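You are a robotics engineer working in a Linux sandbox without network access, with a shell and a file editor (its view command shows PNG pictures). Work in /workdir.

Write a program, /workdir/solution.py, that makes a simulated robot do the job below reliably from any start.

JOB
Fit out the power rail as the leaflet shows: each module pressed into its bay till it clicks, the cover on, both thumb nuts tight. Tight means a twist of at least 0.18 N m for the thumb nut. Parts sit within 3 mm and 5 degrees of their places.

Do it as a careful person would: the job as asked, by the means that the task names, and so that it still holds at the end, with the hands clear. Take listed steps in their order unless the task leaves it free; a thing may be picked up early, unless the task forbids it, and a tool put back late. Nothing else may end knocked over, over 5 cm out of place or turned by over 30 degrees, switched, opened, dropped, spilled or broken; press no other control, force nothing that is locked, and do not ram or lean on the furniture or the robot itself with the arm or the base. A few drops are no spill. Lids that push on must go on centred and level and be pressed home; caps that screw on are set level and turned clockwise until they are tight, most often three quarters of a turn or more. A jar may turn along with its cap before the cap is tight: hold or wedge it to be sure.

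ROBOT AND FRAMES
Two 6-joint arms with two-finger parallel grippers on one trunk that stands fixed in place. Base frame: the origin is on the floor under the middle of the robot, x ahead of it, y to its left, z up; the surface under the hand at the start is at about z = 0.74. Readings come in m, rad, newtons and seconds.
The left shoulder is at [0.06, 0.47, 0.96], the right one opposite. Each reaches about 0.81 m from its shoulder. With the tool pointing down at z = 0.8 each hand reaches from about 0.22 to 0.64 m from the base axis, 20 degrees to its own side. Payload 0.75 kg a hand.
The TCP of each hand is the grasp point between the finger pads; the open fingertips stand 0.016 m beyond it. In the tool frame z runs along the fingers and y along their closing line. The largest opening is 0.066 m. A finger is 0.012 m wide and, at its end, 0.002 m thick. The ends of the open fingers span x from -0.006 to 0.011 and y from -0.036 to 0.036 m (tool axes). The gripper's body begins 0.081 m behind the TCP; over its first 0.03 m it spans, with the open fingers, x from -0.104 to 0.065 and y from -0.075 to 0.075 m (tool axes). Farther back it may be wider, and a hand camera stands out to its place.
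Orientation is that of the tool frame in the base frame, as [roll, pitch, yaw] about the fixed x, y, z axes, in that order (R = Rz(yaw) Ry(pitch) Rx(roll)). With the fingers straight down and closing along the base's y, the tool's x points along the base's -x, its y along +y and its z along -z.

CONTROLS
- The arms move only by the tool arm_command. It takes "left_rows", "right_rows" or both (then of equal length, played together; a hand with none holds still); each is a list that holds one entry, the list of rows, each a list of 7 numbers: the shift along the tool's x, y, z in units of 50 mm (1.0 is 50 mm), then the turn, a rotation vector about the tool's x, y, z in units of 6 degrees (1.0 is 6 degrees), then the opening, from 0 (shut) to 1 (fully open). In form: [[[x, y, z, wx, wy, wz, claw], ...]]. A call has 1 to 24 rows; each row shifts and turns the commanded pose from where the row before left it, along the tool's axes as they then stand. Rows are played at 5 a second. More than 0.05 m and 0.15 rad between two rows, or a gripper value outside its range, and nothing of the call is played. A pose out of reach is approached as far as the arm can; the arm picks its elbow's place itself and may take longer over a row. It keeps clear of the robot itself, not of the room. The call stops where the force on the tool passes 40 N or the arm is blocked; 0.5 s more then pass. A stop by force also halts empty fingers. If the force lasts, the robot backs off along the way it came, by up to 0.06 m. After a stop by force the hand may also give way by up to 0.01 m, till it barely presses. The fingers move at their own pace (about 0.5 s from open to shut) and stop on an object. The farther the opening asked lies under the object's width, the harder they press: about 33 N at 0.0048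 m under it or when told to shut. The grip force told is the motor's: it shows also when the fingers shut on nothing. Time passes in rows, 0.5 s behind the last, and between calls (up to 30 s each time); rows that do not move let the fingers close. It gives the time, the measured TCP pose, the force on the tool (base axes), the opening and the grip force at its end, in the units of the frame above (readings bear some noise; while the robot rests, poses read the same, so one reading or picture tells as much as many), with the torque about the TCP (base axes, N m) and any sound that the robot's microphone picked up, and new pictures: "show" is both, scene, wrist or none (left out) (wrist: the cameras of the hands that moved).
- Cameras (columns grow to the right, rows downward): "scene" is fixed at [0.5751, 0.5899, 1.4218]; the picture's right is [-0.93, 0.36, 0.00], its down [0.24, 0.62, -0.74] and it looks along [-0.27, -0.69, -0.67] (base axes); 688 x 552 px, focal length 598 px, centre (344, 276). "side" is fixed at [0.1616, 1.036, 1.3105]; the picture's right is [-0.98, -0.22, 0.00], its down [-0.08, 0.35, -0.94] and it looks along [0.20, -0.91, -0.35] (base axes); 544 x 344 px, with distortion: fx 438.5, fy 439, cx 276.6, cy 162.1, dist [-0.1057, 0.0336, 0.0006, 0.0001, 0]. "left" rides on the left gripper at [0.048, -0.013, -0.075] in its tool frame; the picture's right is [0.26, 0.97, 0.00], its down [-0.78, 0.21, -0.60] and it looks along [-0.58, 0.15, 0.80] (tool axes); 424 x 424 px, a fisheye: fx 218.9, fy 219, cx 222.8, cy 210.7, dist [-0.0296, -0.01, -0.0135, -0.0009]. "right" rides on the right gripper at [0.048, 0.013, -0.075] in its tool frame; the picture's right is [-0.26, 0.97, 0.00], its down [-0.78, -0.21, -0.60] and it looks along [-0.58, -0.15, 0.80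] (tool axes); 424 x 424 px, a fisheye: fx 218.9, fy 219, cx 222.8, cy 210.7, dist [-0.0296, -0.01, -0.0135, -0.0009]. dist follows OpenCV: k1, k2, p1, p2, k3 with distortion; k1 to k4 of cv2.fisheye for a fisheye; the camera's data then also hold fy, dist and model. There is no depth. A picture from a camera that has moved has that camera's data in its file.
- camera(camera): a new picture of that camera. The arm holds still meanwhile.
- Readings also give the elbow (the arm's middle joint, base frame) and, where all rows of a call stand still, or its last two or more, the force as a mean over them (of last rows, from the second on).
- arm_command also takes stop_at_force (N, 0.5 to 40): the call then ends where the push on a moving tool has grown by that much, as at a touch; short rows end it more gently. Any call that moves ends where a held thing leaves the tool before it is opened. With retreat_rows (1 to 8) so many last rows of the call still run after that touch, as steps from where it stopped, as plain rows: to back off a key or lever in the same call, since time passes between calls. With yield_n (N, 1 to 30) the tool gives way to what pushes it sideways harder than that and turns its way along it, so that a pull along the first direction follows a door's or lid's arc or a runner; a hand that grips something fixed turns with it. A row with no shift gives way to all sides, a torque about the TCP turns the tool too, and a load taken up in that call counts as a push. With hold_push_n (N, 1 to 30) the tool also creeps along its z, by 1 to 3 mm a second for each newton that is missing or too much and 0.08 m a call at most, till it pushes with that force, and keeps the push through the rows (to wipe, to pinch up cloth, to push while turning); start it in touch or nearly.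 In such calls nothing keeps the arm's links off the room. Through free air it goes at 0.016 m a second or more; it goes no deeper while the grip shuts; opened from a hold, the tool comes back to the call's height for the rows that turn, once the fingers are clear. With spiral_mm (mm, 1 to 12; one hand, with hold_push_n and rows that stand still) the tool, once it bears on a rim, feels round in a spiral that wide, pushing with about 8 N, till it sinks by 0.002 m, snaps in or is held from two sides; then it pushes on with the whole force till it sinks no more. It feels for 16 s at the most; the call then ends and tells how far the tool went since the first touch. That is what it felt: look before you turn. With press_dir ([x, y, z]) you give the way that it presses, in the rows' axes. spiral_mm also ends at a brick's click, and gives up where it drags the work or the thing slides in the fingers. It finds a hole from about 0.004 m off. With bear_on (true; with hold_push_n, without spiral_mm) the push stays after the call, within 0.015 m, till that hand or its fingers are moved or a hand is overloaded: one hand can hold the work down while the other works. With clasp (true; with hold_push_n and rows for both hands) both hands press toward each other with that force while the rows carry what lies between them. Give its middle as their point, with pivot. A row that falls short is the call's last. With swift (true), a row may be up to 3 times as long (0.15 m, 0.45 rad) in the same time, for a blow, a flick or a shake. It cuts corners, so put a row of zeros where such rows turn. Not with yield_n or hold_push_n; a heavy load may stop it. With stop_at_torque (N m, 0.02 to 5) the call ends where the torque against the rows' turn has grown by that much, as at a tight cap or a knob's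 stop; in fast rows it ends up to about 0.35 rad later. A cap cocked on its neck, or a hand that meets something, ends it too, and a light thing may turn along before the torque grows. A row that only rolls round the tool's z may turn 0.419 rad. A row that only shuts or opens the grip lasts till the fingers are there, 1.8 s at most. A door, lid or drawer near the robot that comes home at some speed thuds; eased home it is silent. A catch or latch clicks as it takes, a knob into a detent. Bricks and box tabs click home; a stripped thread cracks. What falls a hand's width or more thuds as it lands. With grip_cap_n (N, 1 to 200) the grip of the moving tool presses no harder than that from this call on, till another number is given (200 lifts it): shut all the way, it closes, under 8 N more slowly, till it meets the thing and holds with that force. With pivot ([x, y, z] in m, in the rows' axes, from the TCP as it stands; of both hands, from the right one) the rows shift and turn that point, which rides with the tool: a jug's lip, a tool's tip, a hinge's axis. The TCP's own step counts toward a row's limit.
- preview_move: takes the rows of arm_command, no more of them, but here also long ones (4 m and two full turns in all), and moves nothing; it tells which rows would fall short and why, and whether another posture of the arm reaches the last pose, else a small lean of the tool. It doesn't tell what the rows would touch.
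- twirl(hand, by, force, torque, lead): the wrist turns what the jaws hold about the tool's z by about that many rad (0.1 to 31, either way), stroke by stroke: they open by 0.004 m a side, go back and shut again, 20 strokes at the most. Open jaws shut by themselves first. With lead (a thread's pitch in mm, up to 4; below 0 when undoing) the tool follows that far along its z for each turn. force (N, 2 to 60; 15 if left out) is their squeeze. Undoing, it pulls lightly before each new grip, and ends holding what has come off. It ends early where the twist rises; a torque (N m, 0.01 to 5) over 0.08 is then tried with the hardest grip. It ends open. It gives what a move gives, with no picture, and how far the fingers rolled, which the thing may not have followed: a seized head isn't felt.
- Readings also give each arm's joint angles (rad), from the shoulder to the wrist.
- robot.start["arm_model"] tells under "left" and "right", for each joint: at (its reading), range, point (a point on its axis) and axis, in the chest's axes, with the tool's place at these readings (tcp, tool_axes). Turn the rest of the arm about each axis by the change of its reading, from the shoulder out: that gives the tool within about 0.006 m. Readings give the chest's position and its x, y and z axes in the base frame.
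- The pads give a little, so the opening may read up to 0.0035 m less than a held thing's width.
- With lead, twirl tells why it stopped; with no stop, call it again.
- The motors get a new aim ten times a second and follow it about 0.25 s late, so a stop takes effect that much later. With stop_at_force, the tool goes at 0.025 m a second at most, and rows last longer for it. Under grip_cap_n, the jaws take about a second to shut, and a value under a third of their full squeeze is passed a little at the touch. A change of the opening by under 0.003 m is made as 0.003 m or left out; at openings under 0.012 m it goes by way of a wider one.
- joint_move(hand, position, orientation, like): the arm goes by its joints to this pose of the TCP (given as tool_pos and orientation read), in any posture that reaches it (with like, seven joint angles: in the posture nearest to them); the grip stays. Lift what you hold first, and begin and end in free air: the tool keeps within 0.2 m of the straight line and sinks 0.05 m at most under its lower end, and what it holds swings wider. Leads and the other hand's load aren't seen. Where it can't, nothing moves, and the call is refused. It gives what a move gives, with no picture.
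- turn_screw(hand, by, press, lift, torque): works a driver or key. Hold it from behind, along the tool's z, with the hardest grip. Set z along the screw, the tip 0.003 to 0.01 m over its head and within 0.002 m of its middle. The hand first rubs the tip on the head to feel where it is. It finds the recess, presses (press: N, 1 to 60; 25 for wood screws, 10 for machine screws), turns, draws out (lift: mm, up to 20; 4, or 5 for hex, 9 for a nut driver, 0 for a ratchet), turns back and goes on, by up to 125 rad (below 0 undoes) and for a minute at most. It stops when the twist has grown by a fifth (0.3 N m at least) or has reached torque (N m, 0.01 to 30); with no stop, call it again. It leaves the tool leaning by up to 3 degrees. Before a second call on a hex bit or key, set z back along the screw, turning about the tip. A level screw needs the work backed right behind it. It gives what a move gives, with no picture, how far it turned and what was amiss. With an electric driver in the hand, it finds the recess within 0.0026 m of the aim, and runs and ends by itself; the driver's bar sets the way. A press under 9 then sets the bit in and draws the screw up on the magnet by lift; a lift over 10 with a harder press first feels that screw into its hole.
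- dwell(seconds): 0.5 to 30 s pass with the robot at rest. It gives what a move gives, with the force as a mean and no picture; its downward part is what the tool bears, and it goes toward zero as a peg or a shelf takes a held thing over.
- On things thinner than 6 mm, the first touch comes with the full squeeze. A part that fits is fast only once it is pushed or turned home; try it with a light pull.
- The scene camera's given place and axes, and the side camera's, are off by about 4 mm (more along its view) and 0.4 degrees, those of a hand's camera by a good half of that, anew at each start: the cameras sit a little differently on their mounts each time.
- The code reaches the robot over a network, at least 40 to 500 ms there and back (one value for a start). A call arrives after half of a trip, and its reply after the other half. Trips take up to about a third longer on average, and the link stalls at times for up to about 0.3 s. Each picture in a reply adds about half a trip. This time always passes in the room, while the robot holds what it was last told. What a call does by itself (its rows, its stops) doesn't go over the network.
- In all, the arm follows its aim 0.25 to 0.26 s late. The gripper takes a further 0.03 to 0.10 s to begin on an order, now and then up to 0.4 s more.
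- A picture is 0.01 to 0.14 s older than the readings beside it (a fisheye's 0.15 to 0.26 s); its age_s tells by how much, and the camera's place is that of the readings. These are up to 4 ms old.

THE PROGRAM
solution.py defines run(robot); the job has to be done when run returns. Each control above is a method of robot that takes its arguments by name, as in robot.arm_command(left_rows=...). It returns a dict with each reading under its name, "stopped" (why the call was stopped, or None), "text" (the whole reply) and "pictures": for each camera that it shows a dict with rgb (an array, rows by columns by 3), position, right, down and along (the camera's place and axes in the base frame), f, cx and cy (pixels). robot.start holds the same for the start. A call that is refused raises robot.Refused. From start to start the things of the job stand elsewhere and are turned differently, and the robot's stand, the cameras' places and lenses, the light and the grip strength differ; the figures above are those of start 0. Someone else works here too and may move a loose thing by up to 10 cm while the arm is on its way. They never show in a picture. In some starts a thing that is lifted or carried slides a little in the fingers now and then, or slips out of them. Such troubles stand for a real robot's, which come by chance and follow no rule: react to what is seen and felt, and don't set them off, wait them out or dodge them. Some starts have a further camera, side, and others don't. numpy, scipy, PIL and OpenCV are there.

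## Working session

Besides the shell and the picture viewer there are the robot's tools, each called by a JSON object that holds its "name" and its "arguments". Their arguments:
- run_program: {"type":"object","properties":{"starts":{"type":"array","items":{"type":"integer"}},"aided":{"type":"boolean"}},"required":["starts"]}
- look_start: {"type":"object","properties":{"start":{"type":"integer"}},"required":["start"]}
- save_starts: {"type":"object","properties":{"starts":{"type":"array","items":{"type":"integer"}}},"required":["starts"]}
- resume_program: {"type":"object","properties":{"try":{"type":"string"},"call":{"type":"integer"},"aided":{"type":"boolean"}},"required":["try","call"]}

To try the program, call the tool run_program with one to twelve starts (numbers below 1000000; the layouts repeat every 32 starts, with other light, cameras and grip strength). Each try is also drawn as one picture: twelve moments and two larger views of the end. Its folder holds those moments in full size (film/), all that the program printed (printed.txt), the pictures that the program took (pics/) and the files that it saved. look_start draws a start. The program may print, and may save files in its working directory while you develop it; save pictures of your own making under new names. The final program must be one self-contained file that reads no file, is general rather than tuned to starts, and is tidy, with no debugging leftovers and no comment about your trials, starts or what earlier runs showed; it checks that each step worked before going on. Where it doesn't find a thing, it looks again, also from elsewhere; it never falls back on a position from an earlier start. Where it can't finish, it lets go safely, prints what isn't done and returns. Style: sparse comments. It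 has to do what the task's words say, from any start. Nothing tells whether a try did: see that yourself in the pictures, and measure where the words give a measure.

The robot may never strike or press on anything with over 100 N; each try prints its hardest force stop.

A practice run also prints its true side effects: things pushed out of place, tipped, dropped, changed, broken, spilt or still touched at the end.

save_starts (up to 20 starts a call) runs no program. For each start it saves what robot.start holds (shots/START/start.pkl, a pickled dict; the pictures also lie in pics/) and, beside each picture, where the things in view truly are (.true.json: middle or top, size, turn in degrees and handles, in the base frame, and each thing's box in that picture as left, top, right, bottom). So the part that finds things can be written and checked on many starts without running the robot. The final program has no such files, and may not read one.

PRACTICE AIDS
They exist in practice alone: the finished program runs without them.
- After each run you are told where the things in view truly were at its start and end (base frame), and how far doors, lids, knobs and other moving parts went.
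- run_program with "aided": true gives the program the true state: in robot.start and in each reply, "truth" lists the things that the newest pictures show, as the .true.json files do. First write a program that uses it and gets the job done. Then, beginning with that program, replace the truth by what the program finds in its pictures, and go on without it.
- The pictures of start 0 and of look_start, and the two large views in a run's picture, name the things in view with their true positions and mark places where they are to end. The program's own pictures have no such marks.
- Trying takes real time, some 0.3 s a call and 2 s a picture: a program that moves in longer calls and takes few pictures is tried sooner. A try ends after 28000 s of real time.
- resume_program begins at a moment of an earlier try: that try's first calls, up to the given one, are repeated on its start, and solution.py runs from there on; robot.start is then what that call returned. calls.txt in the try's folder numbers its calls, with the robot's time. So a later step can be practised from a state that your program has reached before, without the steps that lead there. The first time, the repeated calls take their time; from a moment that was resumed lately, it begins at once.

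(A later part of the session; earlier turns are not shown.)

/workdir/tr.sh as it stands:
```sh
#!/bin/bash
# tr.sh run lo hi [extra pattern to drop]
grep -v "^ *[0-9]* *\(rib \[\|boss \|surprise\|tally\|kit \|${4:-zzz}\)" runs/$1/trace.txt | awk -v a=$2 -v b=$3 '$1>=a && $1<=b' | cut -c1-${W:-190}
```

{"name": "run_program", "arguments": {"starts": [87,98,123,106,120,103,101,104]}}

```text
start 87: the program ran to its end; ended at 1775 s after 886 calls; force stops 0; side effects: none; picture: runs/033_start87/film.png
truly, at the start (base frame, m): rail cover middle [0.435, 0.015, 0.766], turned -90.0 degrees; red switch module middle [0.563, -0.281, 0.773], turned 138.0 degrees; white mains module middle [0.478, 0.203, 0.773], turned -174.0 degrees; white mains module middle [0.466, -0.314, 0.769], turned 24.0 degrees; blue charging module middle [0.538, 0.34, 0.77], turned -138.0 degrees; thumb nut middle [0.402, 0.243, 0.758], turned 90.0 degrees; thumb nut middle [0.414, -0.155, 0.758], turned -178.0 degrees; power rail board middle [0.493, 0.015, 0.751], turned -90.0 degrees; power rail middle [0.553, 0.015, 0.781], turned -90.0 degrees; filler cap middle [0.408, -0.392, 0.748], turned 90.0 degrees; gauge cap middle [0.483, -0.392, 0.766], turned 90.0 degrees; purple cutting middle [0.394, -0.472, 0.794], turned 170.0 degrees; green cutting middle [0.46, -0.472, 0.794], turned 90.0 degrees
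truly, at the end (base frame, m): rail cover middle [0.538, 0.017, 0.8], turned -89.0 degrees; red switch module middle [0.537, 0.093, 0.781], turned -89.0 degrees; white mains module middle [0.539, 0.042, 0.781], turned -88.0 degrees; white mains module middle [0.54, -0.009, 0.781], turned -88.0 degrees; blue charging module middle [0.542, -0.06, 0.781], turned -88.0 degrees; thumb nut middle [0.535, 0.14, 0.812], turned -11.0 degrees; thumb nut middle [0.542, -0.108, 0.812], turned -17.0 degrees; purple cutting middle [0.394, -0.472, 0.794], turned 170.0 degrees; filler cap middle [0.408, -0.392, 0.748], turned 90.0 degrees; green cutting middle [0.46, -0.472, 0.794], turned 90.0 degrees; gauge cap middle [0.483, -0.392, 0.766], turned 90.0 degrees; purple cutting middle [0.526, -0.472, 0.794], turned -110.0 degrees; cutting block middle [0.493, -0.472, 0.75], turned -90.0 degrees; green cutting middle [0.592, -0.472, 0.794], turned -30.0 degrees; propagator deck middle [0.388, -0.712, 0.753], turned -90.0 degrees; plant dome middle [0.583, -0.592, 0.786], turned 90.0 degrees
Trying again, as the white module has slid in the fingers.
Trying again, as the white module has slid in the fingers.
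Trying again, as the blue module does not go into its bay.
The modules are home, the cover is on and both thumb nuts are tight.
calls 886 pictures 113 real 2174 in calls 2110 cpu 58 clock 1775.0

start 98: the program ran to its end; ended at 1284 s after 833 calls; force stops 0; side effects: none; picture: runs/033_start98/film.png
truly, at the start (base frame, m): rail cover middle [0.435, 0.015, 0.766], turned -90.0 degrees; red switch module middle [0.607, -0.187, 0.771], turned 117.0 degrees; white mains module middle [0.587, 0.211, 0.773], turned -111.0 degrees; white mains module middle [0.41, -0.23, 0.773], turned 178.0 degrees; blue charging module middle [0.368, 0.296, 0.769], turned -102.0 degrees; thumb nut middle [0.531, 0.336, 0.75], turned 81.0 degrees; thumb nut middle [0.481, -0.211, 0.758], turned -80.0 degrees; power rail board middle [0.493, 0.015, 0.751], turned -90.0 degrees; power rail middle [0.553, 0.015, 0.781], turned -90.0 degrees; filler cap middle [0.408, -0.392, 0.748], turned 90.0 degrees; gauge cap middle [0.483, -0.392, 0.766], turned 90.0 degrees; purple cutting middle [0.394, -0.472, 0.794], turned 170.0 degrees
truly, at the end (base frame, m): rail cover middle [0.545, 0.016, 0.8], turned -91.0 degrees; red switch module middle [0.548, 0.093, 0.781], turned -91.0 degrees; white mains module middle [0.547, 0.042, 0.781], turned -91.0 degrees; white mains module middle [0.546, -0.009, 0.781], turned -91.0 degrees; blue charging module middle [0.545, -0.06, 0.781], turned -91.0 degrees; thumb nut middle [0.548, 0.14, 0.812], turned 5.0 degrees; thumb nut middle [0.542, -0.108, 0.812], turned -102.0 degrees; purple cutting middle [0.394, -0.472, 0.794], turned 170.0 degrees; filler cap middle [0.408, -0.392, 0.748], turned 90.0 degrees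; green cutting middle [0.46, -0.472, 0.794], turned 90.0 degrees; gauge cap middle [0.483, -0.392, 0.766], turned 90.0 degrees; purple cutting middle [0.526, -0.472, 0.794], turned -110.0 degrees; cutting block middle [0.493, -0.472, 0.75], turned -90.0 degrees; green cutting middle [0.592, -0.472, 0.794], turned -30.0 degrees; propagator deck middle [0.388, -0.712, 0.753], turned -90.0 degrees; plant dome middle [0.583, -0.592, 0.786], turned 90.0 degrees
Trying again, as the blue module has slid in the fingers.
The modules are home, the cover is on and both thumb nuts are tight.
calls 833 pictures 96 real 1623 in calls 1567 cpu 47 clock 1283.8

start 123: the program ran to its end; ended at 1624 s after 904 calls; force stops 0; side effects: none; picture: runs/033_start123/film.png
truly, at the start (base frame, m): rail cover middle [0.435, -0.135, 0.766], turned -90.0 degrees; red switch module middle [0.571, -0.332, 0.773], turned -176.0 degrees; white mains module middle [0.551, 0.166, 0.773], turned 118.0 degrees; white mains module middle [0.494, -0.407, 0.773], turned 120.0 degrees; blue charging module middle [0.44, 0.169, 0.773], turned 84.0 degrees; thumb nut middle [0.378, 0.166, 0.75], turned 25.0 degrees; thumb nut middle [0.495, -0.258, 0.758], turned 96.0 degrees; power rail board middle [0.493, -0.135, 0.751], turned -90.0 degrees; power rail middle [0.553, -0.135, 0.781], turned -90.0 degrees; filler cap middle [0.408, -0.542, 0.748], turned 90.0 degrees
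truly, at the end (base frame, m): rail cover middle [0.541, -0.133, 0.8], turned -85.0 degrees; red switch module middle [0.535, -0.057, 0.781], turned -85.0 degrees; white mains module middle [0.539, -0.108, 0.781], turned -85.0 degrees; white mains module middle [0.544, -0.159, 0.781], turned -85.0 degrees; blue charging module middle [0.549, -0.21, 0.781], turned -85.0 degrees; thumb nut middle [0.529, -0.01, 0.812], turned -30.0 degrees; thumb nut middle [0.552, -0.257, 0.812], turned 60.0 degrees; filler cap middle [0.408, -0.542, 0.748], turned 90.0 degrees; purple cutting middle [0.394, -0.622, 0.794], turned 170.0 degrees; gauge cap middle [0.483, -0.542, 0.766], turned 90.0 degrees; green cutting middle [0.46, -0.622, 0.794], turned 90.0 degrees; purple cutting middle [0.526, -0.622, 0.794], turned -110.0 degrees; cutting block middle [0.493, -0.622, 0.75], turned -90.0 degrees; teal t-shirt middle [0.499, 0.66, 0.742], its own corners (two of the hem, then the upper outer ends) [[0.239, 0.478, 0.742], [0.239, 0.842, 0.743], [0.626, 0.935, 0.743], [0.626, 0.386, 0.743]], the middle of its top edge [0.723, 0.66, 0.742], 100% lying open; power rail board middle [0.494, -0.134, 0.751], turned -90.0 degrees; green cutting middle [0.592, -0.622, 0.794], turned -30.0 degrees
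Trying again, as the white module slipped out.
Trying again, as the white module does not go into its bay.
Trying again, as the white module has slid in the fingers.
Trying again, as the white module slipped out.
The modules are home, the cover is on and both thumb nuts are tight.
calls 904 pictures 124 real 1976 in calls 1902 cpu 65 clock 1623.8

start 106: the program ran to its end; ended at 448 s after 248 calls; force stops 0; side effects: none; picture: runs/033_start106/film.png
truly, at the start (base frame, m): rail cover middle [0.435, 0.015, 0.766], turned -90.0 degrees; red switch module middle [0.478, -0.281, 0.773], turned -175.0 degrees; white mains module middle [0.496, 0.273, 0.773], turned 27.0 degrees; white mains module middle [0.572, -0.247, 0.773], turned -174.0 degrees; blue charging module middle [0.571, 0.294, 0.773], turned -121.0 degrees; thumb nut middle [0.365, 0.229, 0.753], turned -97.0 degrees; thumb nut middle [0.614, -0.182, 0.753], turned -83.0 degrees; power rail board middle [0.493, 0.015, 0.751], turned -90.0 degrees; power rail middle [0.553, 0.015, 0.781], turned -90.0 degrees
truly, at the end (base frame, m): rail cover middle [0.428, 0.014, 0.766], turned -87.0 degrees; red switch module middle [0.554, 0.09, 0.801], turned 1.0 degrees; white mains module middle [0.496, 0.273, 0.773], turned 27.0 degrees; white mains module middle [0.572, -0.247, 0.773], turned -174.0 degrees; blue charging module middle [0.571, 0.294, 0.773], turned -121.0 degrees; thumb nut middle [0.365, 0.229, 0.753], turned -97.0 degrees; thumb nut middle [0.443, -0.205, 0.758], turned 164.0 degrees; purple cutting middle [0.394, -0.472, 0.794], turned 170.0 degrees; filler cap middle [0.408, -0.392, 0.748], turned 90.0 degrees; green cutting middle [0.46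, -0.472, 0.794], turned 90.0 degrees; gauge cap middle [0.483, -0.392, 0.766], turned 90.0 degrees; purple cutting middle [0.526, -0.472, 0.794], turned -110.0 degrees; cutting block middle [0.493, -0.472, 0.75], turned -90.0 degrees; green cutting middle [0.592, -0.472, 0.794], turned -30.0 degrees; plant dome middle [0.583, -0.592, 0.786], turned 90.0 degrees; propagator deck middle [0.388, -0.712, 0.753], turned -90.0 degrees
Trying again, as the thumb nut slipped out.
Trying again, as the red module slipped out.
Trying again, as the red module slipped out.
Trying again, as the red module cannot be taken.
Trying again, as the red module is not in its bay.
Trying again, as the red module is not in its bay.
Trying again, as the red module is not in its bay.
Trying again, as the red module is not in its bay.
Stopped, as the red module is not in its bay. Not done: the red module of bay 1, the white module of bay 2, the white module of bay 3, the blue module of bay 4, the cover, the left thumb nut, the right thumb nut.
calls 248 pictures 56 real 437 in calls 381 cpu 46 clock 448.5

start 120: the program ran to its end; ended at 1990 s after 1082 calls; force stops 0; side effects: none; picture: runs/033_start120/film.png
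truly, at the start (base frame, m): rail cover middle [0.535, -0.085, 0.766], turned -90.0 degrees; red switch module middle [0.552, -0.314, 0.773], turned 154.0 degrees; white mains module middle [0.464, 0.224, 0.767], turned 74.0 degrees; white mains module middle [0.636, -0.386, 0.773], turned 7.0 degrees; blue charging module middle [0.567, 0.191, 0.773], turned -63.0 degrees; thumb nut middle [0.64, 0.091, 0.758], turned -151.0 degrees; thumb nut middle [0.471, -0.379, 0.753], turned -89.0 degrees; power rail board middle [0.593, -0.085, 0.751], turned -90.0 degrees; power rail middle [0.653, -0.085, 0.781], turned -90.0 degrees
truly, at the end (base frame, m): rail cover middle [0.609, -0.113, 0.8], turned -87.0 degrees; red switch module middle [0.607, -0.037, 0.781], turned -87.0 degrees; white mains module middle [0.612, -0.139, 0.781], turned -87.0 degrees; white mains module middle [0.609, -0.088, 0.781], turned -87.0 degrees; blue charging module middle [0.614, -0.19, 0.781], turned -87.0 degrees; thumb nut middle [0.603, 0.01, 0.812], turned -111.0 degrees; thumb nut middle [0.615, -0.238, 0.812], turned 61.0 degrees; purple cutting middle [0.494, -0.572, 0.794], turned 170.0 degrees; filler cap middle [0.508, -0.492, 0.748], turned 90.0 degrees; green cutting middle [0.56, -0.572, 0.794], turned 90.0 degrees; gauge cap middle [0.583, -0.492, 0.766], turned 90.0 degrees; cutting block middle [0.593, -0.572, 0.75], turned -90.0 degrees; purple cutting middle [0.626, -0.572, 0.794], turned -110.0 degrees
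Trying again, as the white module slipped out.
Trying again, as the white module has slid in the fingers.
Trying again, as the white module is not in the hand.
Trying again, as the white module slipped out.
Trying again, as the thumb nut slipped out.
The modules are home, the cover is on and both thumb nuts are tight.
calls 1082 pictures 163 real 2236 in calls 2155 cpu 70 clock 1990.2

start 103: the program ran to its end; ended at 1499 s after 769 calls; force stops 0; side effects: none; picture: runs/033_start103/film.png
truly, at the start (base frame, m): rail cover middle [0.435, -0.135, 0.766], turned -90.0 degrees; red switch module middle [0.446, -0.38, 0.773], turned -1.0 degrees; white mains module middle [0.398, 0.169, 0.773], turned 35.0 degrees; white mains module middle [0.499, -0.462, 0.769], turned -48.0 degrees; blue charging module middle [0.456, 0.074, 0.773], turned 46.0 degrees; thumb nut middle [0.612, -0.197, 0.748], turned -99.0 degrees; thumb nut middle [0.506, -0.355, 0.758], turned -102.0 degrees; power rail board middle [0.493, -0.135, 0.751], turned -90.0 degrees; power rail middle [0.553, -0.135, 0.781], turned -90.0 degrees; filler cap middle [0.408, -0.542, 0.748], turned 90.0 degrees; gauge cap middle [0.483, -0.542, 0.766], turned 90.0 degrees
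truly, at the end (base frame, m): rail cover middle [0.545, -0.134, 0.8], turned -88.0 degrees; red switch module middle [0.544, -0.058, 0.781], turned -88.0 degrees; white mains module middle [0.546, -0.109, 0.781], turned -88.0 degrees; white mains module middle [0.547, -0.16, 0.781], turned -88.0 degrees; blue charging module middle [0.549, -0.211, 0.781], turned -88.0 degrees; thumb nut middle [0.549, -0.258, 0.812], turned 80.0 degrees; filler cap middle [0.408, -0.542, 0.748], turned 90.0 degrees; purple cutting middle [0.394, -0.622, 0.794], turned 170.0 degrees; gauge cap middle [0.483, -0.542, 0.766], turned 90.0 degrees; green cutting middle [0.46, -0.622, 0.794], turned 90.0 degrees; purple cutting middle [0.526, -0.622, 0.794], turned -110.0 degrees; cutting block middle [0.493, -0.622, 0.75], turned -90.0 degrees; teal t-shirt middle [0.499, 0.66, 0.742], its own corners (two of the hem, then the upper outer ends) [[0.239, 0.478, 0.742], [0.239, 0.842, 0.743], [0.626, 0.935, 0.743], [0.626, 0.386, 0.743]], the middle of its top edge [0.723, 0.66, 0.742], 100% lying open; power rail board middle [0.494, -0.134, 0.751], turned -90.0 degrees; green cutting middle [0.592, -0.622, 0.794], turned -30.0 degrees; power rail middle [0.545, -0.134, 0.781], turned -88.0 degrees
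The modules are home, the cover is on and both thumb nuts are tight.
calls 769 pictures 101 real 1824 in calls 1767 cpu 46 clock 1498.8

start 101: the program ran to its end; ended at 1400 s after 821 calls; force stops 0; side effects: none; picture: runs/033_start101/film.png
truly, at the start (base frame, m): rail cover middle [0.485, -0.085, 0.766], turned -90.0 degrees; red switch module middle [0.449, -0.298, 0.773], turned -94.0 degrees; white mains module middle [0.484, 0.142, 0.773], turned -102.0 degrees; white mains module middle [0.467, -0.37, 0.773], turned 175.0 degrees; blue charging module middle [0.564, 0.218, 0.773], turned 13.0 degrees; thumb nut middle [0.657, 0.16, 0.751], turned 66.0 degrees; thumb nut middle [0.569, -0.385, 0.758], turned 132.0 degrees; power rail board middle [0.543, -0.085, 0.751], turned -90.0 degrees; power rail middle [0.603, -0.085, 0.781], turned -90.0 degrees; filler cap middle [0.458, -0.492, 0.748], turned 90.0 degrees; gauge cap middle [0.533, -0.492, 0.766], turned 90.0 degrees; purple cutting middle [0.444, -0.572, 0.794], turned 170.0 degrees; green cutting middle [0.51, -0.572, 0.794], turned 90.0 degrees
truly, at the end (base frame, m): rail cover middle [0.569, -0.114, 0.8], turned -89.0 degrees; red switch module middle [0.569, -0.037, 0.781], turned -89.0 degrees; white mains module middle [0.57, -0.088, 0.781], turned -89.0 degrees; white mains module middle [0.571, -0.139, 0.781], turned -89.0 degrees; blue charging module middle [0.572, -0.19, 0.781], turned -89.0 degrees; thumb nut middle [0.567, 0.011, 0.812], turned 59.0 degrees; thumb nut middle [0.571, -0.237, 0.812], turned -125.0 degrees; purple cutting middle [0.444, -0.572, 0.794], turned 170.0 degrees; filler cap middle [0.458, -0.492, 0.748], turned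 90.0 degrees; gauge cap middle [0.533, -0.492, 0.766], turned 90.0 degrees; green cutting middle [0.51, -0.572, 0.794], turned 90.0 degrees; purple cutting middle [0.576, -0.572, 0.794], turned -110.0 degrees; cutting block middle [0.543, -0.572, 0.75], turned -90.0 degrees; green cutting middle [0.642, -0.572, 0.794], turned -30.0 degrees; power rail middle [0.569, -0.113, 0.781], turned -89.0 degrees
The modules are home, the cover is on and both thumb nuts are tight.
calls 821 pictures 106 real 1746 in calls 1694 cpu 46 clock 1399.8

start 104: the program ran to its end; ended at 1390 s after 751 calls; force stops 0; side effects: none; picture: runs/033_start104/film.png
truly, at the start (base frame, m): rail cover middle [0.385, -0.035, 0.766], turned -90.0 degrees; red switch module middle [0.565, -0.307, 0.769], turned 130.0 degrees; white mains module middle [0.534, 0.156, 0.773], turned 7.0 degrees; white mains module middle [0.322, -0.301, 0.77], turned -122.0 degrees; blue charging module middle [0.498, 0.245, 0.773], turned 33.0 degrees; thumb nut middle [0.325, 0.161, 0.753], turned -90.0 degrees; thumb nut middle [0.343, -0.211, 0.758], turned -68.0 degrees; power rail board middle [0.443, -0.035, 0.751], turned -90.0 degrees; power rail middle [0.503, -0.035, 0.781], turned -90.0 degrees; filler cap middle [0.358, -0.442, 0.748], turned 90.0 degrees; gauge cap middle [0.433, -0.442, 0.766], turned 90.0 degrees; power rail leaflet middle [0.735, -0.043, 0.873], turned -89.0 degrees
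truly, at the end (base frame, m): rail cover middle [0.5, -0.035, 0.8], turned -88.0 degrees; red switch module middle [0.499, 0.041, 0.781], turned -89.0 degrees; white mains module middle [0.5, -0.01, 0.781], turned -88.0 degrees; white mains module middle [0.502, -0.061, 0.781], turned -88.0 degrees; blue charging module middle [0.503, -0.112, 0.781], turned -88.0 degrees; thumb nut middle [0.496, 0.089, 0.812], turned -9.0 degrees; thumb nut middle [0.503, -0.159, 0.812], turned 126.0 degrees; purple cutting middle [0.344, -0.522, 0.794], turned 170.0 degrees; filler cap middle [0.358, -0.442, 0.748], turned 90.0 degrees; green cutting middle [0.41, -0.522, 0.794], turned 90.0 degrees; gauge cap middle [0.433, -0.442, 0.766], turned 90.0 degrees; purple cutting middle [0.476, -0.522, 0.794], turned -110.0 degrees; cutting block middle [0.443, -0.522, 0.75], turned -90.0 degrees; green cutting middle [0.542, -0.522, 0.794], turned -30.0 degrees; plant dome middle [0.533, -0.642, 0.786], turned 90.0 degrees; propagator deck middle [0.338, -0.762, 0.753], turned -90.0 degrees
Trying again, as the white module does not go into its bay.
The modules are home, the cover is on and both thumb nuts are tight.
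calls 751 pictures 93 real 1752 in calls 1691 cpu 49 clock 1389.8
```

```bash
cd /workdir; grep -B7 "CHECKPOINT done6" runs/033_start103/trace.txt | grep "nut\|twists" | cut -c1-120; W=165 ./tr.sh 033_start106 60 215 "   step\|   start\|rail 0\|push \|   lift\|at grasp\|next \|candidate" | head -75
```

```text
 549 nut 0.79 61.38 [-0.15 0.70 0.04] 0.57
 556    twists [0.33 0.33 0.15 0.38 0.33] 24.60
  60 grip 0.79 0.79 70.12 [0.00 -0.03 -0.36 -0.13 0.23 0.14] [0.04 -0.00 0.03 0.00 0.07 -0.00] gap 43.90
  61   STOP stopped in row 5 (right hand): the held thing left the tool; the commanded pose is now the measured one
  61 TROUBLE the red module slipped out
  67 rail from afar 0.83 0.81 448.89 [0.52 -0.89 -0.49 -0.02 -0.55 0.09]
  70 sight red module 0.84 0.81 108.21 contrast 0.99 (469.1 -286.4 773.0 tilt 0.4 yaw -178.7) moved [-1.02 -0.80 0.20]
  70 plan red module right 3.80 lean 30.00 closing [-0.00 -1.00 0.00] rests 524 
  73 sight red module 0.83 0.79 96.32 contrast 0.92 (467.7 -287.1 772.5 tilt 0.4 yaw -178.6) moved [-1.43 -0.66 -0.47]
  77 gap 43.90 [0.08 0.24 -0.29 0.29 0.13 0.06] [-1.99 -0.11 3.17]
  79 grip 0.80 0.80 69.16 [0.10 -0.03 -0.07 -0.00 0.24 0.02] [0.07 0.00 0.06 -0.00 0.14 0.00] gap 43.90
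  83 put down (492.0 -9.7 772.2 tilt 0.2 yaw -0.6) [1.36 -0.85 1.56 -0.09 0.07 -0.18] [-5.80 -9.00 6.00]
  86 plan red module left 0.18 lean 40.00 closing [-0.00 -1.00 0.00] rests 524 
  92 sight red module 0.80 0.79 94.50 contrast 0.63 (493.6 -8.4 773.0 tilt 2.5 yaw -0.7) moved [1.61 1.24 0.80]
  97 gap 46.40 [0.17 -0.07 -1.47 0.13 0.04 -0.07] [1.58 -2.33 -0.14]
 100 plan red module left 0.36 lean 40.00 closing [0.00 1.00 0.00] rests 524 
 104 sight red module 0.82 0.77 102.25 contrast 1.15 (495.2 -9.2 772.5 tilt 0.7 yaw -1.2) moved [1.54 -0.73 -0.44]
 108 gap 46.40 [0.11 0.18 -0.35 -0.13 -0.22 -0.03] [0.49 -1.45 3.35]
 111 plan red module left 2.20 lean 40.00 closing [0.00 1.00 0.00] rests 524 
 114 sight red module 0.83 0.79 98.33 contrast 1.13 (494.4 -10.5 773.7 tilt 0.5 yaw -1.1) moved [-0.80 -1.29 1.17]
 119 gap 43.90 [0.38 -0.09 0.19 -0.27 -0.23 -0.09] [-1.05 2.32 2.61]
 121 grip 0.86 0.86 71.65 [0.24 0.15 0.10 -0.10 0.21 0.22] [0.01 -0.01 0.00 0.01 0.01 -0.01] gap 43.90
 122   STOP stopped in row 22 (left hand): the held thing left the tool; the commanded pose is now the measured one
 122 TROUBLE the red module slipped out
 127 rail from afar 0.78 0.73 334.80 [-0.37 0.84 -0.26 -0.08 -0.23 -0.00]
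 129 sight red module 0.66 0.44 59.66 contrast -0.01 (531.7 88.7 793.1 tilt 118.1 yaw 173.3) moved [7.10 14.0 -18.8]
 129 plan red module left inf lean 180.00 closing [0.00 1.00 0.00] rests 1401 
 129 plan red module left 2.43 lean 60.00 closing [0.00 1.00 0.00] rests 1401 DARING
 133 sight red module 0.62 0.49 69.43 contrast -0.01 (536.8 95.9 790.8 tilt 92.2 yaw -45.8) moved [5.09 7.25 -2.31]
 133 plan red module left 4.54 lean 50.00 closing [0.00 1.00 0.00] rests 1401 
 137 sight red module 0.60 0.52 50.53 contrast 0.04 (548.0 91.0 783.3 tilt 89.7 yaw 91.8) moved [11.1 -4.97 -7.48]
 137 plan red module left inf lean 180.00 closing [0.00 1.00 0.00] rests 1401 
 137 plan red module left 9.18 lean 90.00 closing [-0.00 0.00 -1.00] rests 1401 DARING
 141 sight red module 0.68 0.55 48.42 contrast 0.14 (559.0 92.1 781.3 tilt 91.7 yaw 82.1) moved [11.0 1.08 -2.08]
 141 plan red module left inf lean 180.00 closing [0.00 1.00 0.00] rests 1401 
 141 plan red module left 9.75 lean 90.00 closing [0.00 -0.00 1.00] rests 1401 DARING
 145 sight red module 0.56 0.38 43.98 contrast -0.00 (556.5 88.5 782.9 tilt 92.6 yaw -84.8) moved [-2.51 -3.53 1.66]
 145 TROUBLE the red module cannot be taken
 150 rail from afar 0.79 0.76 410.15 [-0.68 -0.20 1.05 -0.04 -0.41 -0.06]
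 152 sight red module 0.57 0.13 63.70 contrast 0.03 (559.2 92.6 793.4 tilt 49.0 yaw -97.2) moved [2.72 4.05 10.5]
 152 SEEK red module
 154 red module candidate [487.4 30.4 773.0] 1 0.56 0.35 57.21 1.06 (491.9 46.4 771.4 tilt 81.2 yaw -9.3)
 156 sight red module 0.68 0.55 84.71 contrast 1.07 (496.1 47.1 771.4 tilt 91.1 yaw -31.4) moved [4.17 0.67 -0.00]
 156 plan red module left 0.47 lean 50.00 closing [-0.00 -1.00 0.00] rests 1405 
 160 sight red module 0.65 0.63 96.36 contrast 1.04 (494.9 50.3 770.7 tilt 89.8 yaw 96.6) moved [-1.17 3.16 -0.73]
 164 gap 43.90 [-0.44 -0.16 -0.71 0.23 -0.02 0.07] [0.38 -0.71 3.67]
 166 grip 0.59 0.59 79.94 [-2.68 0.02 0.15 0.00 0.06 0.04] [-0.06 -0.01 0.05 -0.01 -0.01 0.03] gap 43.90
 169 grip 0.55 0.55 79.86 [0.27 -0.03 -0.12 -0.05 0.18 0.02] [0.03 0.00 -0.03 0.01 0.02 -0.01] gap 43.90
 169    wrenched 0.55 [0.02 -0.06 -0.00 0.02 0.03 0.08]
 178    end [-1.84 -1.15 -0.68 3.96 -3.16 0.38] [2.80 -0.40 6.30]
 181 grip 0.47 0.49 78.86 [0.58 0.03 0.02 -0.05 0.97 -0.03] [0.10 -0.01 0.17 -0.03 0.30 0.03] gap 43.90
 181    wrenched 0.49 [0.12 0.06 0.16 -0.20 0.30 -0.01]
 190    end [-0.92 0.90 -2.12 -0.60 -0.44 0.32] [-14.9 11.0 12.4]
 193 grip 0.37 0.49 78.19 [-0.13 0.15 1.17 0.17 0.99 -0.02] [2.10 0.13 -0.35 0.20 3.51 0.00] gap 43.90
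 193    wrenched 0.50 [0.15 -0.37 0.05 0.57 0.25 0.20]
 201    end [4.59 0.70 -7.40 -0.48 -1.06 0.82] [8.40 -5.10 8.60]
 202 grip 0.44 0.44 72.30 [0.21 -0.36 0.54 -0.45 -0.62 0.08] [0.25 -0.17 -0.28 -0.07 -0.02 -0.05] gap 44.30
 202    wrenched 0.55 [-2.62 1.09 -5.07 -1.30 -8.10 -1.07]
 202    corners [-7.52 -8.10 -7.17 -7.76]
 205 fingertips left 0.15 70.00 20.00
 208 in bay 0.35 102.46 [0.91 -0.39 25.0 -0.22 2.21 0.09]
 208 TROUBLE the red module is not in its bay
 213 rail from afar 0.85 0.75 394.98 [0.64 -0.24 -0.58 0.08 -0.34 -0.15]
 215 sight red module 0.82 0.81 111.71 contrast 1.10 (553.4 84.0 801.0 tilt 9.0 yaw -0.0) moved [0.51 -3.30 5.24]
 215 fingertips left 3.19 70.00 25.00
```

```bash
cd /workdir && wc -l src/* && cat src/80_handle* src/85_job*
```

```text
   110 src/00_head.py
    45 src/10_kin.py
   147 src/20_cam.py
   156 src/30_fit.py
   177 src/40_parts.py
   192 src/50_arm.py
    69 src/60_terrain.py
   267 src/65_sight.py
   206 src/70_bench.py
   107 src/75_plan.py
   116 src/78_rail.py
   207 src/80_handle.py
   147 src/85_job.py
   108 src/87_cover.py
   179 src/88_nuts.py
    75 src/90_run.py
  2308 total


# ---------------------------------------------------------------- handling parts

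class Handler(RailKeeper):
    """Takes parts, carries them and puts them down."""

    def find(self, part):
        if part.T is None or not self.look_closely(part):
            self.seek(part)

    def look_closely(self, part):
        """Finds the part's pose, and the side of its rib, from near by. Tells whether it is about where it was."""
        arm = self.nearest_arm(part.centre)
        toward = part.centre - arm.chain.shoulder
        if isinstance(part, Module):
            toward = part.T[:3, 1] * np.sign(part.T[:3, 1] @ toward)
        picture = self.view(arm, part.centre, 0.135 + 0.4 * part.width, math.atan2(toward[1], toward[0]), 30 * DEG, [part])
        return picture is None or self.sight(part, picture, isinstance(part, SmallPart))

    def sight(self, part, picture, afresh=False):
        """Takes the part's pose from a picture. Tells whether it is there."""
        others, ground = self.things(part), self.ground(part)
        fit = refit(picture, part.shape, part.T, part.doubt, others)
        fit = fit if part.can_lie(fit.T, ground) else Fit(part.T)
        if isinstance(part, SmallPart) and (afresh or fit.score < 0.55):
            fit = surest([fit, part.locate([picture], part.centre, others, ground, self.rail.T)])
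        contrast = part.contrast([picture], fit.T)
        note("sight", part.name, fit.score, fit.weakest, fit.count, "contrast", contrast, show(fit.T, part), "moved", (apply(fit.T, part.middle) - part.centre) * 1e3)  # DEV
        keep(picture, part, fit, others, "sight")  # DEV
        if not part.plausible(fit, contrast):
            return False
        part.update(part.at_rest(fit.T))
        part.weigh_sides(picture, others)
        note("   tally", getattr(part, "tally", 0), show(part.T, part))  # DEV
        return True

    def seek(self, part):
        """Looks for a part round the place where it was, then all over the board."""
        note("SEEK", part.name)  # DEV
        views, pictures, refuted = self.round_views(), [], []
        if part.T is not None:
            target = place(part.T) * [1, 1, 0] + Z * (BOARD_TOP + 0.04)
            arm = self.nearest_arm(target)
            views.sort(key=lambda view: view[0] is not arm)
            views = [(arm, target, 0.24, arm.outward * heading * DEG, 15 * DEG) for heading in (-20, -90, 40)] + views
        part.T = part.seat = None
        for view in views:
            picture = self.view(*view, [self.rail])
            if picture is None:
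                continue
            pictures.append(picture)
            if self.discover(part, pictures, np.array([0, RIM, BLOCK + COVER_TOP]) * MM, refuted):
                centre = part.centre
                if self.look_closely(part):
                    return
                refuted.append(centre)
                part.T = None
        raise Trouble(f"the {part.name} is not in sight")

    def pick(self, arm, part, tool):
        """Tells whether the part was taken; if not, it lies otherwise than was thought."""
        self.take_turn(arm)
        arm.open(part.opening)
        planned = part.T
        back = way_out(tool)
        self.travel(arm, shifted(tool, back * (0.45 * part.width + 22 * MM)))
        if not self.sight(part, arm.shoot()):
            self.seek(part)
            return False
        distance, angle = apart(part.T, planned)
        tool = part.T @ inv(planned) @ tool
        if distance > 8 * MM or angle > 10 * DEG or norm(arm.chain.wrist(tool)) > arm.STRETCH:
            return False
        arm.go(shifted(tool, back * (0.45 * part.width + 10 * MM)))
        if arm.go(tool, 8 * MM) and apart(arm.T, tool)[0] < 8 * MM:
            arm.settle(tool, MM, 2)
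        note("at grasp", offset(arm.T, tool) * U, arm.force)  # DEV
        if apart(arm.T, tool)[0] < 4 * MM:
            arm.open(0)
        note("gap", arm.gap * 1e3, offset(arm.T, tool) * U, arm.force)  # DEV
        if abs(arm.gap - part.width + 1.3 * MM) < 2.2 * MM:
            arm.load, arm.grip = part, part.squared(inv(arm.T) @ part.T)
            if self.lift(arm, 30 * MM):
                self.check_grip(arm, arm.shoot())
                return True
        self.misses.append(tool)
        self.let_go(arm, part.opening)
        return False

    def check_grip(self, arm, picture):
        """Finds how the part sits in the fingers."""
        part, view, grip = arm.load, picture.taken_from(arm.mount), arm.load.squared(arm.grip)
        others = [Thing("", thing.shape, inv(picture.tool) @ thing.T) for thing in self.things()]
        fit, slid = (refit(view, part.shape, grip, doubt, others) for doubt in (part.play, part.slide))
        note("grip", fit.score, slid.score, fit.count, offset(fit.T, arm.grip) * U, offset(slid.T, fit.T) * U, "gap", arm.gap * 1e3)  # DEV
        fit = slid if slid.score > fit.score + 0.06 else fit
        if fit.score < 0.55:
            wrenched = refit(view, part.shape, grip, leeway((5, 1.5, 5), (2, 15, 2)), others)
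            note("   wrenched", wrenched.score, offset(wrenched.T, fit.T) * U)  # DEV
            fit = wrenched if wrenched.score > fit.score + 0.15 else fit
        keep(picture, part, Fit(picture.tool @ fit.T, fit.score), self.things(), "grip")  # DEV
        if fit.score < 0.4:
            raise Trouble(f"the {part.name} is not in the hand")
        part.T = picture.tool @ fit.T
        part.weigh_sides(picture, ())
        arm.grip = inv(picture.tool) @ part.T

    def lift(self, arm, height):
        """Tells whether the hand came up; if not, what it holds is fast."""
        below = arm.T
        arm.go(shifted(below, Z * height), height / 5, free=False)
        note("   lift", offset(arm.T, below) * U, arm.force)  # DEV
        return arm.T[2, 3] > below[2, 3] + 0.3 * height

    def let_go(self, arm, gap):
        if arm.load:
            arm.load.T, arm.load = arm.T @ arm.grip, None
        arm.follow(arm.T, free=False, rest=0)
        arm.open(gap)
        arm.go(shifted(arm.T, way_out(arm.T) * 35 * MM))

    def put_down(self, arm, T, tool):
        part = arm.load
        if T is None:
            raise Trouble(f"there is no spot for the {part.name}")
        self.travel(arm, shifted(tool, Z * 10 * MM))
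        arm.go(shifted(tool, -Z * 1.5 * MM), 4 * MM, free=False)
        note("put down", show(T, part), offset(arm.T, tool) * U, arm.force)  # DEV
        self.let_go(arm, part.opening)
        part.T = T

    def fingertips_on(self, point, gap, headings, terrain):
        """The arm, its pose and its fingertip's corner that suit best to press on a point."""
        headings, leans = (v.ravel() for v in np.meshgrid(headings, np.arange(-45, 70, 5) * DEG))
        axes = self.rail.T[:3, :3] @ tool_axes(headings, leans)
        corners = TIP + np.outer(np.sign(leans), X * 5.25 * MM)
        tools = pose(point - (axes @ corners[..., None])[..., 0], axes)
        costs = np.array([bother(arm, terrain, shifted(tools, Z * 4 * MM), gap, True) + leans ** 2 + 0.2 * (leans < 0)
                          + 10 * np.maximum(arm.angles(tools)[:, 1] - 1.0, 0) + 0.3 * (norm(place(arm.T) - point) > 0.15)
                          for arm in self.arms])
        if not np.isfinite(costs.min()):
            raise Trouble("no hand can press there")
        hand, best = np.unravel_index(costs.argmin(), costs.shape)
        note("fingertips", self.arms[hand].side, costs.min(), headings[best] / DEG, leans[best] / DEG)  # DEV
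        return self.arms[hand], tools[best], corners[best]

    def drag(self, part):
        """Draws a part that no hand can take a little way into the open, with the fingertips on its top."""
        column, terrain = part.centre + np.outer(np.arange(40) * MM, Z), self.terrain(part)
        top = column[part.shape.hides(apply(inv(part.T), column), apply(inv(part.T), part.centre + Z), 0).sum()]
        arm, tool, corner = self.fingertips_on(top, 0.0, np.arange(0, 180, 10) * DEG, terrain)
        ways, outline = spin(Z, np.arange(12) * math.pi / 6)[..., 0] * 35 * MM, apply(part.T, part.shape.edges[:, 0])
        underside = max(outline[:, 2].min(), terrain.top(part.centre, 0))
        crowded = (terrain.top(outline + ways[:, None], 12 * MM) > underside + 6 * MM).mean(1)
        costs = 5 * crowded + np.minimum(bother(arm, terrain, shifted(tool, ways + Z * 4 * MM), 0.0, True), 5)
        way = ways[np.argmin(costs + norm(top + ways - arm.chain.shoulder) / 0.07 + self.whim(len(ways)))]
        note("DRAG", part.name, top * 1e3, way * 1e3, crowded)  # DEV
        self.take_turn(arm)
        arm.open(0)
        self.travel(arm, shifted(tool, Z * 10 * MM))
        pressed = shifted(tool, -Z * 2 * MM)
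        arm.bear([*arm.line(arm.T, pressed, 3 * MM), *arm.line(pressed, shifted(pressed, way), 3 * MM)], -3 * Z, corner)
        note("   dragged", offset(arm.T, tool) * U, arm.force)  # DEV
        part.T = shifted(part.T, (place(arm.T) - place(tool)) * [1, 1, 0])
        arm.go(shifted(arm.T, Z * 30 * MM), 6 * MM, free=False)
        arm.open(part.opening)
        self.misses = []
        self.find(part)

    def take(self, part, goal):
        """Takes the part as the best plan for its goal on the rail has it. Returns the arm and the plan."""
        for _ in range(4):
            plan = Plan(self, part, self.rail.T @ goal)
            if not np.isfinite(plan.holding).any():
                raise Trouble(f"no hand can bring the {part.name} to its place")
            cost, arm, tool = plan.first_grasp()
            if np.isinf(cost) and self.draw_rail_from(part):
                continue
            if np.isinf(cost):
                cost, arm, tool = plan.first_grasp(daring=True)
            if np.isinf(cost) or len(self.misses) > 2:
                self.drag(part)
            elif self.pick(arm, part, tool):
                return arm, plan
            self.setbacks += 1
        raise Trouble(f"the {part.name} cannot be taken")

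    def fetch(self, part, goal):
        """Takes the part till it is held in a way that suits its goal. Returns the arm."""
        for _ in range(6):
            arm, plan = self.take(part, goal)
            if plan.arrives(arm):
                return arm
            self.put_down(arm, *plan.best_rest(arm)[1:])
        raise Trouble(f"the {part.name} cannot be taken in the right way")

    def put_aside(self, arm):
        """Puts the held part on a free spot, the cover back on its bars."""
        part, held = arm.load, arm.T @ arm.grip
        if part is self.cover:
            rests = self.board @ pose(COVER_AT - BOARD_AT, QUARTERS[::2])
            rest = rests[apart(rests, held)[1].argmin()]
            self.put_down(arm, rest, rest @ inv(arm.grip))
        else:
            part.T = held
            self.put_down(arm, *Plan(self, part, self.rail.T @ pose(Z * STUD_TOP * MM)).best_rest(arm)[1:])


# ---------------------------------------------------------------- the job

class Fitter(Handler):
    def measure(self, arm):
        """The rail's pose and the held part's place in the hand, from one picture."""
        picture = arm.shoot()
        self.check_grip(arm, picture)
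        return self.find_rail(picture, arm)

    def aim(self, arm, goal):
        """The pose of a goal on the rail, measured anew, if the hand can still bring its part there."""
        goal = self.measure(arm) @ goal
        distance, angle = apart(goal, arm.T @ arm.grip)
        if distance > 25 * MM or angle > 20 * DEG or norm(arm.chain.wrist(goal @ inv(arm.grip))) > arm.STRETCH:
            raise Trouble(f"the {arm.load.name} is not held as it was")
        return goal

    def part_for(self, name, home):
        """The nearest part of that name that is not fitted elsewhere."""
        free = [part for part in self.parts if part.name == name and (part.seat is None or apart(part.seat, home)[0] < 0.04)]
        return min(free, key=lambda part: np.inf if part.T is None else apart(part.T, self.rail.T @ home)[0])

    def sits(self, part, home):
        """Finds the part and tells whether it already sits over its home."""
        self.find(part)
        found = inv(self.rail.T) @ part.T
        miss = place(found) - place(home)
        guided = norm(miss[:2]) < 0.25 * part.width and miss[2] < part.travel * (1 if tilt(found) < 10 * DEG else 0.6)
        part.seat = shifted(home, Z * max(miss[2], 0)) if guided else None
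        return guided

    # ------------------------------------------------------------ the modules

    def slot_in(self, arm, mouth, way):
        """Dips a corner of the module into the bay and slides it into the bay's corner, where the rest follows."""
        lead, centre = np.array([arm.outward, 1.0, 0.0]) * way, place(arm.grip)
        # About the closing line the module gives way in the fingers, which adds to the slant.
        axis = np.cross(Z, lead) * (4.0 - np.abs(arm.grip[1, :3]))

        def tool(forward, height, slant, twist=0.0):
            slanted = turned(np.eye(4), (axis * slant + Z * twist) * DEG, lead * 22.5 * MM)
            return mouth @ shifted(slanted, (lead * forward + Z * height) * MM) @ inv(arm.grip)

        def found():
            return place(inv(mouth) @ arm.T @ arm.grip) / MM

        def bear(force, *marks):
            arm.bear(arm.through(marks, 1.2 * MM), -force * Z, centre)
            note("   step", offset(inv(mouth) @ arm.T @ arm.grip, np.eye(4)) * U, arm.force)  # DEV

        arm.go(tool(-2.2, 3, 1), 5 * MM)
        arm.settle(tool(-2.2, 3, 1), MM, 2)
        note("   start", offset(arm.T, tool(-2.2, 3, 1)) * U)  # DEV
        bear(1.5, tool(-2.2, -3, 1))
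        forward = np.full(3, 1.2)
        for twist in (0, 0, 1.5, -1.5, 0):
            bear(2.5, tool(forward, found()[2] - 4, 1, twist))
            if found()[2] < -2.5:
                bear(3, tool(0.5, found()[2] - 6, 0.7), tool(0, -9, 0))
                break
            forward = np.clip(forward + 0.8 * (0.6 - found() * lead), 1.0, 4.5)
        if -7 < found()[2] < -2.5:
            bear(6, tool(0, -9, 0))
        note("   end", offset(inv(mouth) @ arm.T @ arm.grip, np.eye(4)) * U, arm.force)  # DEV
        if found()[2] > -6:
            return False
        self.check_grip(arm, arm.shoot())
        corners = apply(inv(mouth) @ arm.T @ arm.grip, arm.load.shape.solids()[0][::2])
        note("   corners", corners[:, 2] * 1e3)  # DEV
        return corners[:, 2].max() < -3 * MM

    def insert(self, part, bay):
        """Leaves the module standing in its bay."""
        mouth = pose(np.array([bay, 0, RIM]) * MM)
        arm = self.fetch(part, mouth)
        self.travel(arm, self.rail.T @ shifted(mouth, Z * 10 * MM) @ inv(arm.grip))
        for way in (-1, -1, 1, -1) if part.tally > 0.2 else (-1, -1):
            goal = self.aim(arm, mouth)
            if not part.holds(inv(arm.grip)):
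                raise Trouble(f"the {part.name} has slid in the fingers")
            if self.slot_in(arm, goal, way):
                self.let_go(arm, part.width + 4 * MM)
                part.seat = shifted(mouth, -Z * 10 * MM)
                part.T = self.rail.T @ part.seat
                return
            arm.go(shifted(arm.T, Z * (goal[2, 3] + 8 * MM - (arm.T @ arm.grip)[2, 3])), 3 * MM, free=False)
            arm.go(shifted(goal, Z * 8 * MM) @ inv(arm.grip), 3 * MM)
        part.tally = min(part.tally, 1.0) - 0.7
        raise Trouble(f"the {part.name} does not go into its bay")

    def height_in_bay(self, arm, part):
        """How far the module stands above its bay's floor."""
        picture = arm.shoot()
        rail = self.find_rail(picture)
        home = pose(place(part.seat) * [1, 0, 0] + Z * FLOOR * MM)
        fit = refit(picture, part.shape, rail @ shifted(home, Z * 6 * MM), leeway((0.8, 0.8, 8), (1.2, 1.2, 0.6)), self.things(part))
        miss = offset(inv(rail) @ fit.T, home)
        note("in bay", fit.score, fit.count, miss * U)  # DEV
        keep(picture, part, fit, self.things(part), "bay")  # DEV
        if fit.score < 0.4:
            raise Trouble(f"the {part.name} is not in its bay")
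        part.seat = shifted(home, Z * max(miss[2], 0))
        part.T = self.rail.T @ part.seat
        return miss[2]

    def press_home(self, part):
        """Tells whether the module is seen to be home or is heard to click."""
        gap = 28 * MM if part.colour == "red" else 0.0
        headings = np.arange(70, 111, 10) if part.colour == "red" else np.arange(0, 180, 10)
        top = Z * MODULE_TOP * MM
        arm, tool, corner = self.fingertips_on(apply(part.T, top), gap, headings * DEG, self.terrain())
        on_top = inv(part.T) @ tool
        self.take_turn(arm)
        self.travel(arm, shifted(tool, Z * 12 * MM))
        height = self.height_in_bay(arm, part)
        if height < 0.5 * LATCH * MM:
            return True
        arm.open(gap)
        above, latch = (shifted(part.T @ on_top, Z * z) for z in (4 * MM, min(LATCH * MM - height, 0)))
        arm.go(above, 5 * MM)
        arm.settle(above, MM, 2)
        arm.bear(arm.line(above, latch, 2 * MM), -3 * Z, corner)
        outward = unit((place(latch) - arm.chain.shoulder) * [1, 1, 0])
        force = 8.0
        for sway in (0, 0, 0, 0, 0, 0, 5, -5, 0):
            force += min(7, 34 - arm.force[2])
            finished = arm.bear(shifted(latch, Z * (arm.T[2, 3] - latch[2, 3])), sway * outward - force * Z, corner, rest=2)
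            note("push", force, sway, offset(arm.T, latch) * U, arm.force, arm.force @ outward)  # DEV
            clicked = "snap" in arm.heard
            if clicked or not finished or arm.T[2, 3] < latch[2, 3] - 7.5 * MM:
                break
        arm.go(shifted(arm.T, Z * 18 * MM), 6 * MM, free=False)
        arm.open(28 * MM)
        return clicked

    def fit_module(self, colour, bay):
        home = pose(np.array([bay, 0, FLOOR]) * MM)
        part = self.part_for(colour + " module", home)
        self.bring_rail_near()
        if not self.sits(part, home):
            self.insert(part, bay)
        if not any(self.press_home(part) for _ in range(3)):
            raise Trouble(f"the {part.name} does not click home")
        self.rail.shape = self.rail.shape.joined((part.shape, place(home) + Z * MM))
        self.parts.remove(part)
```

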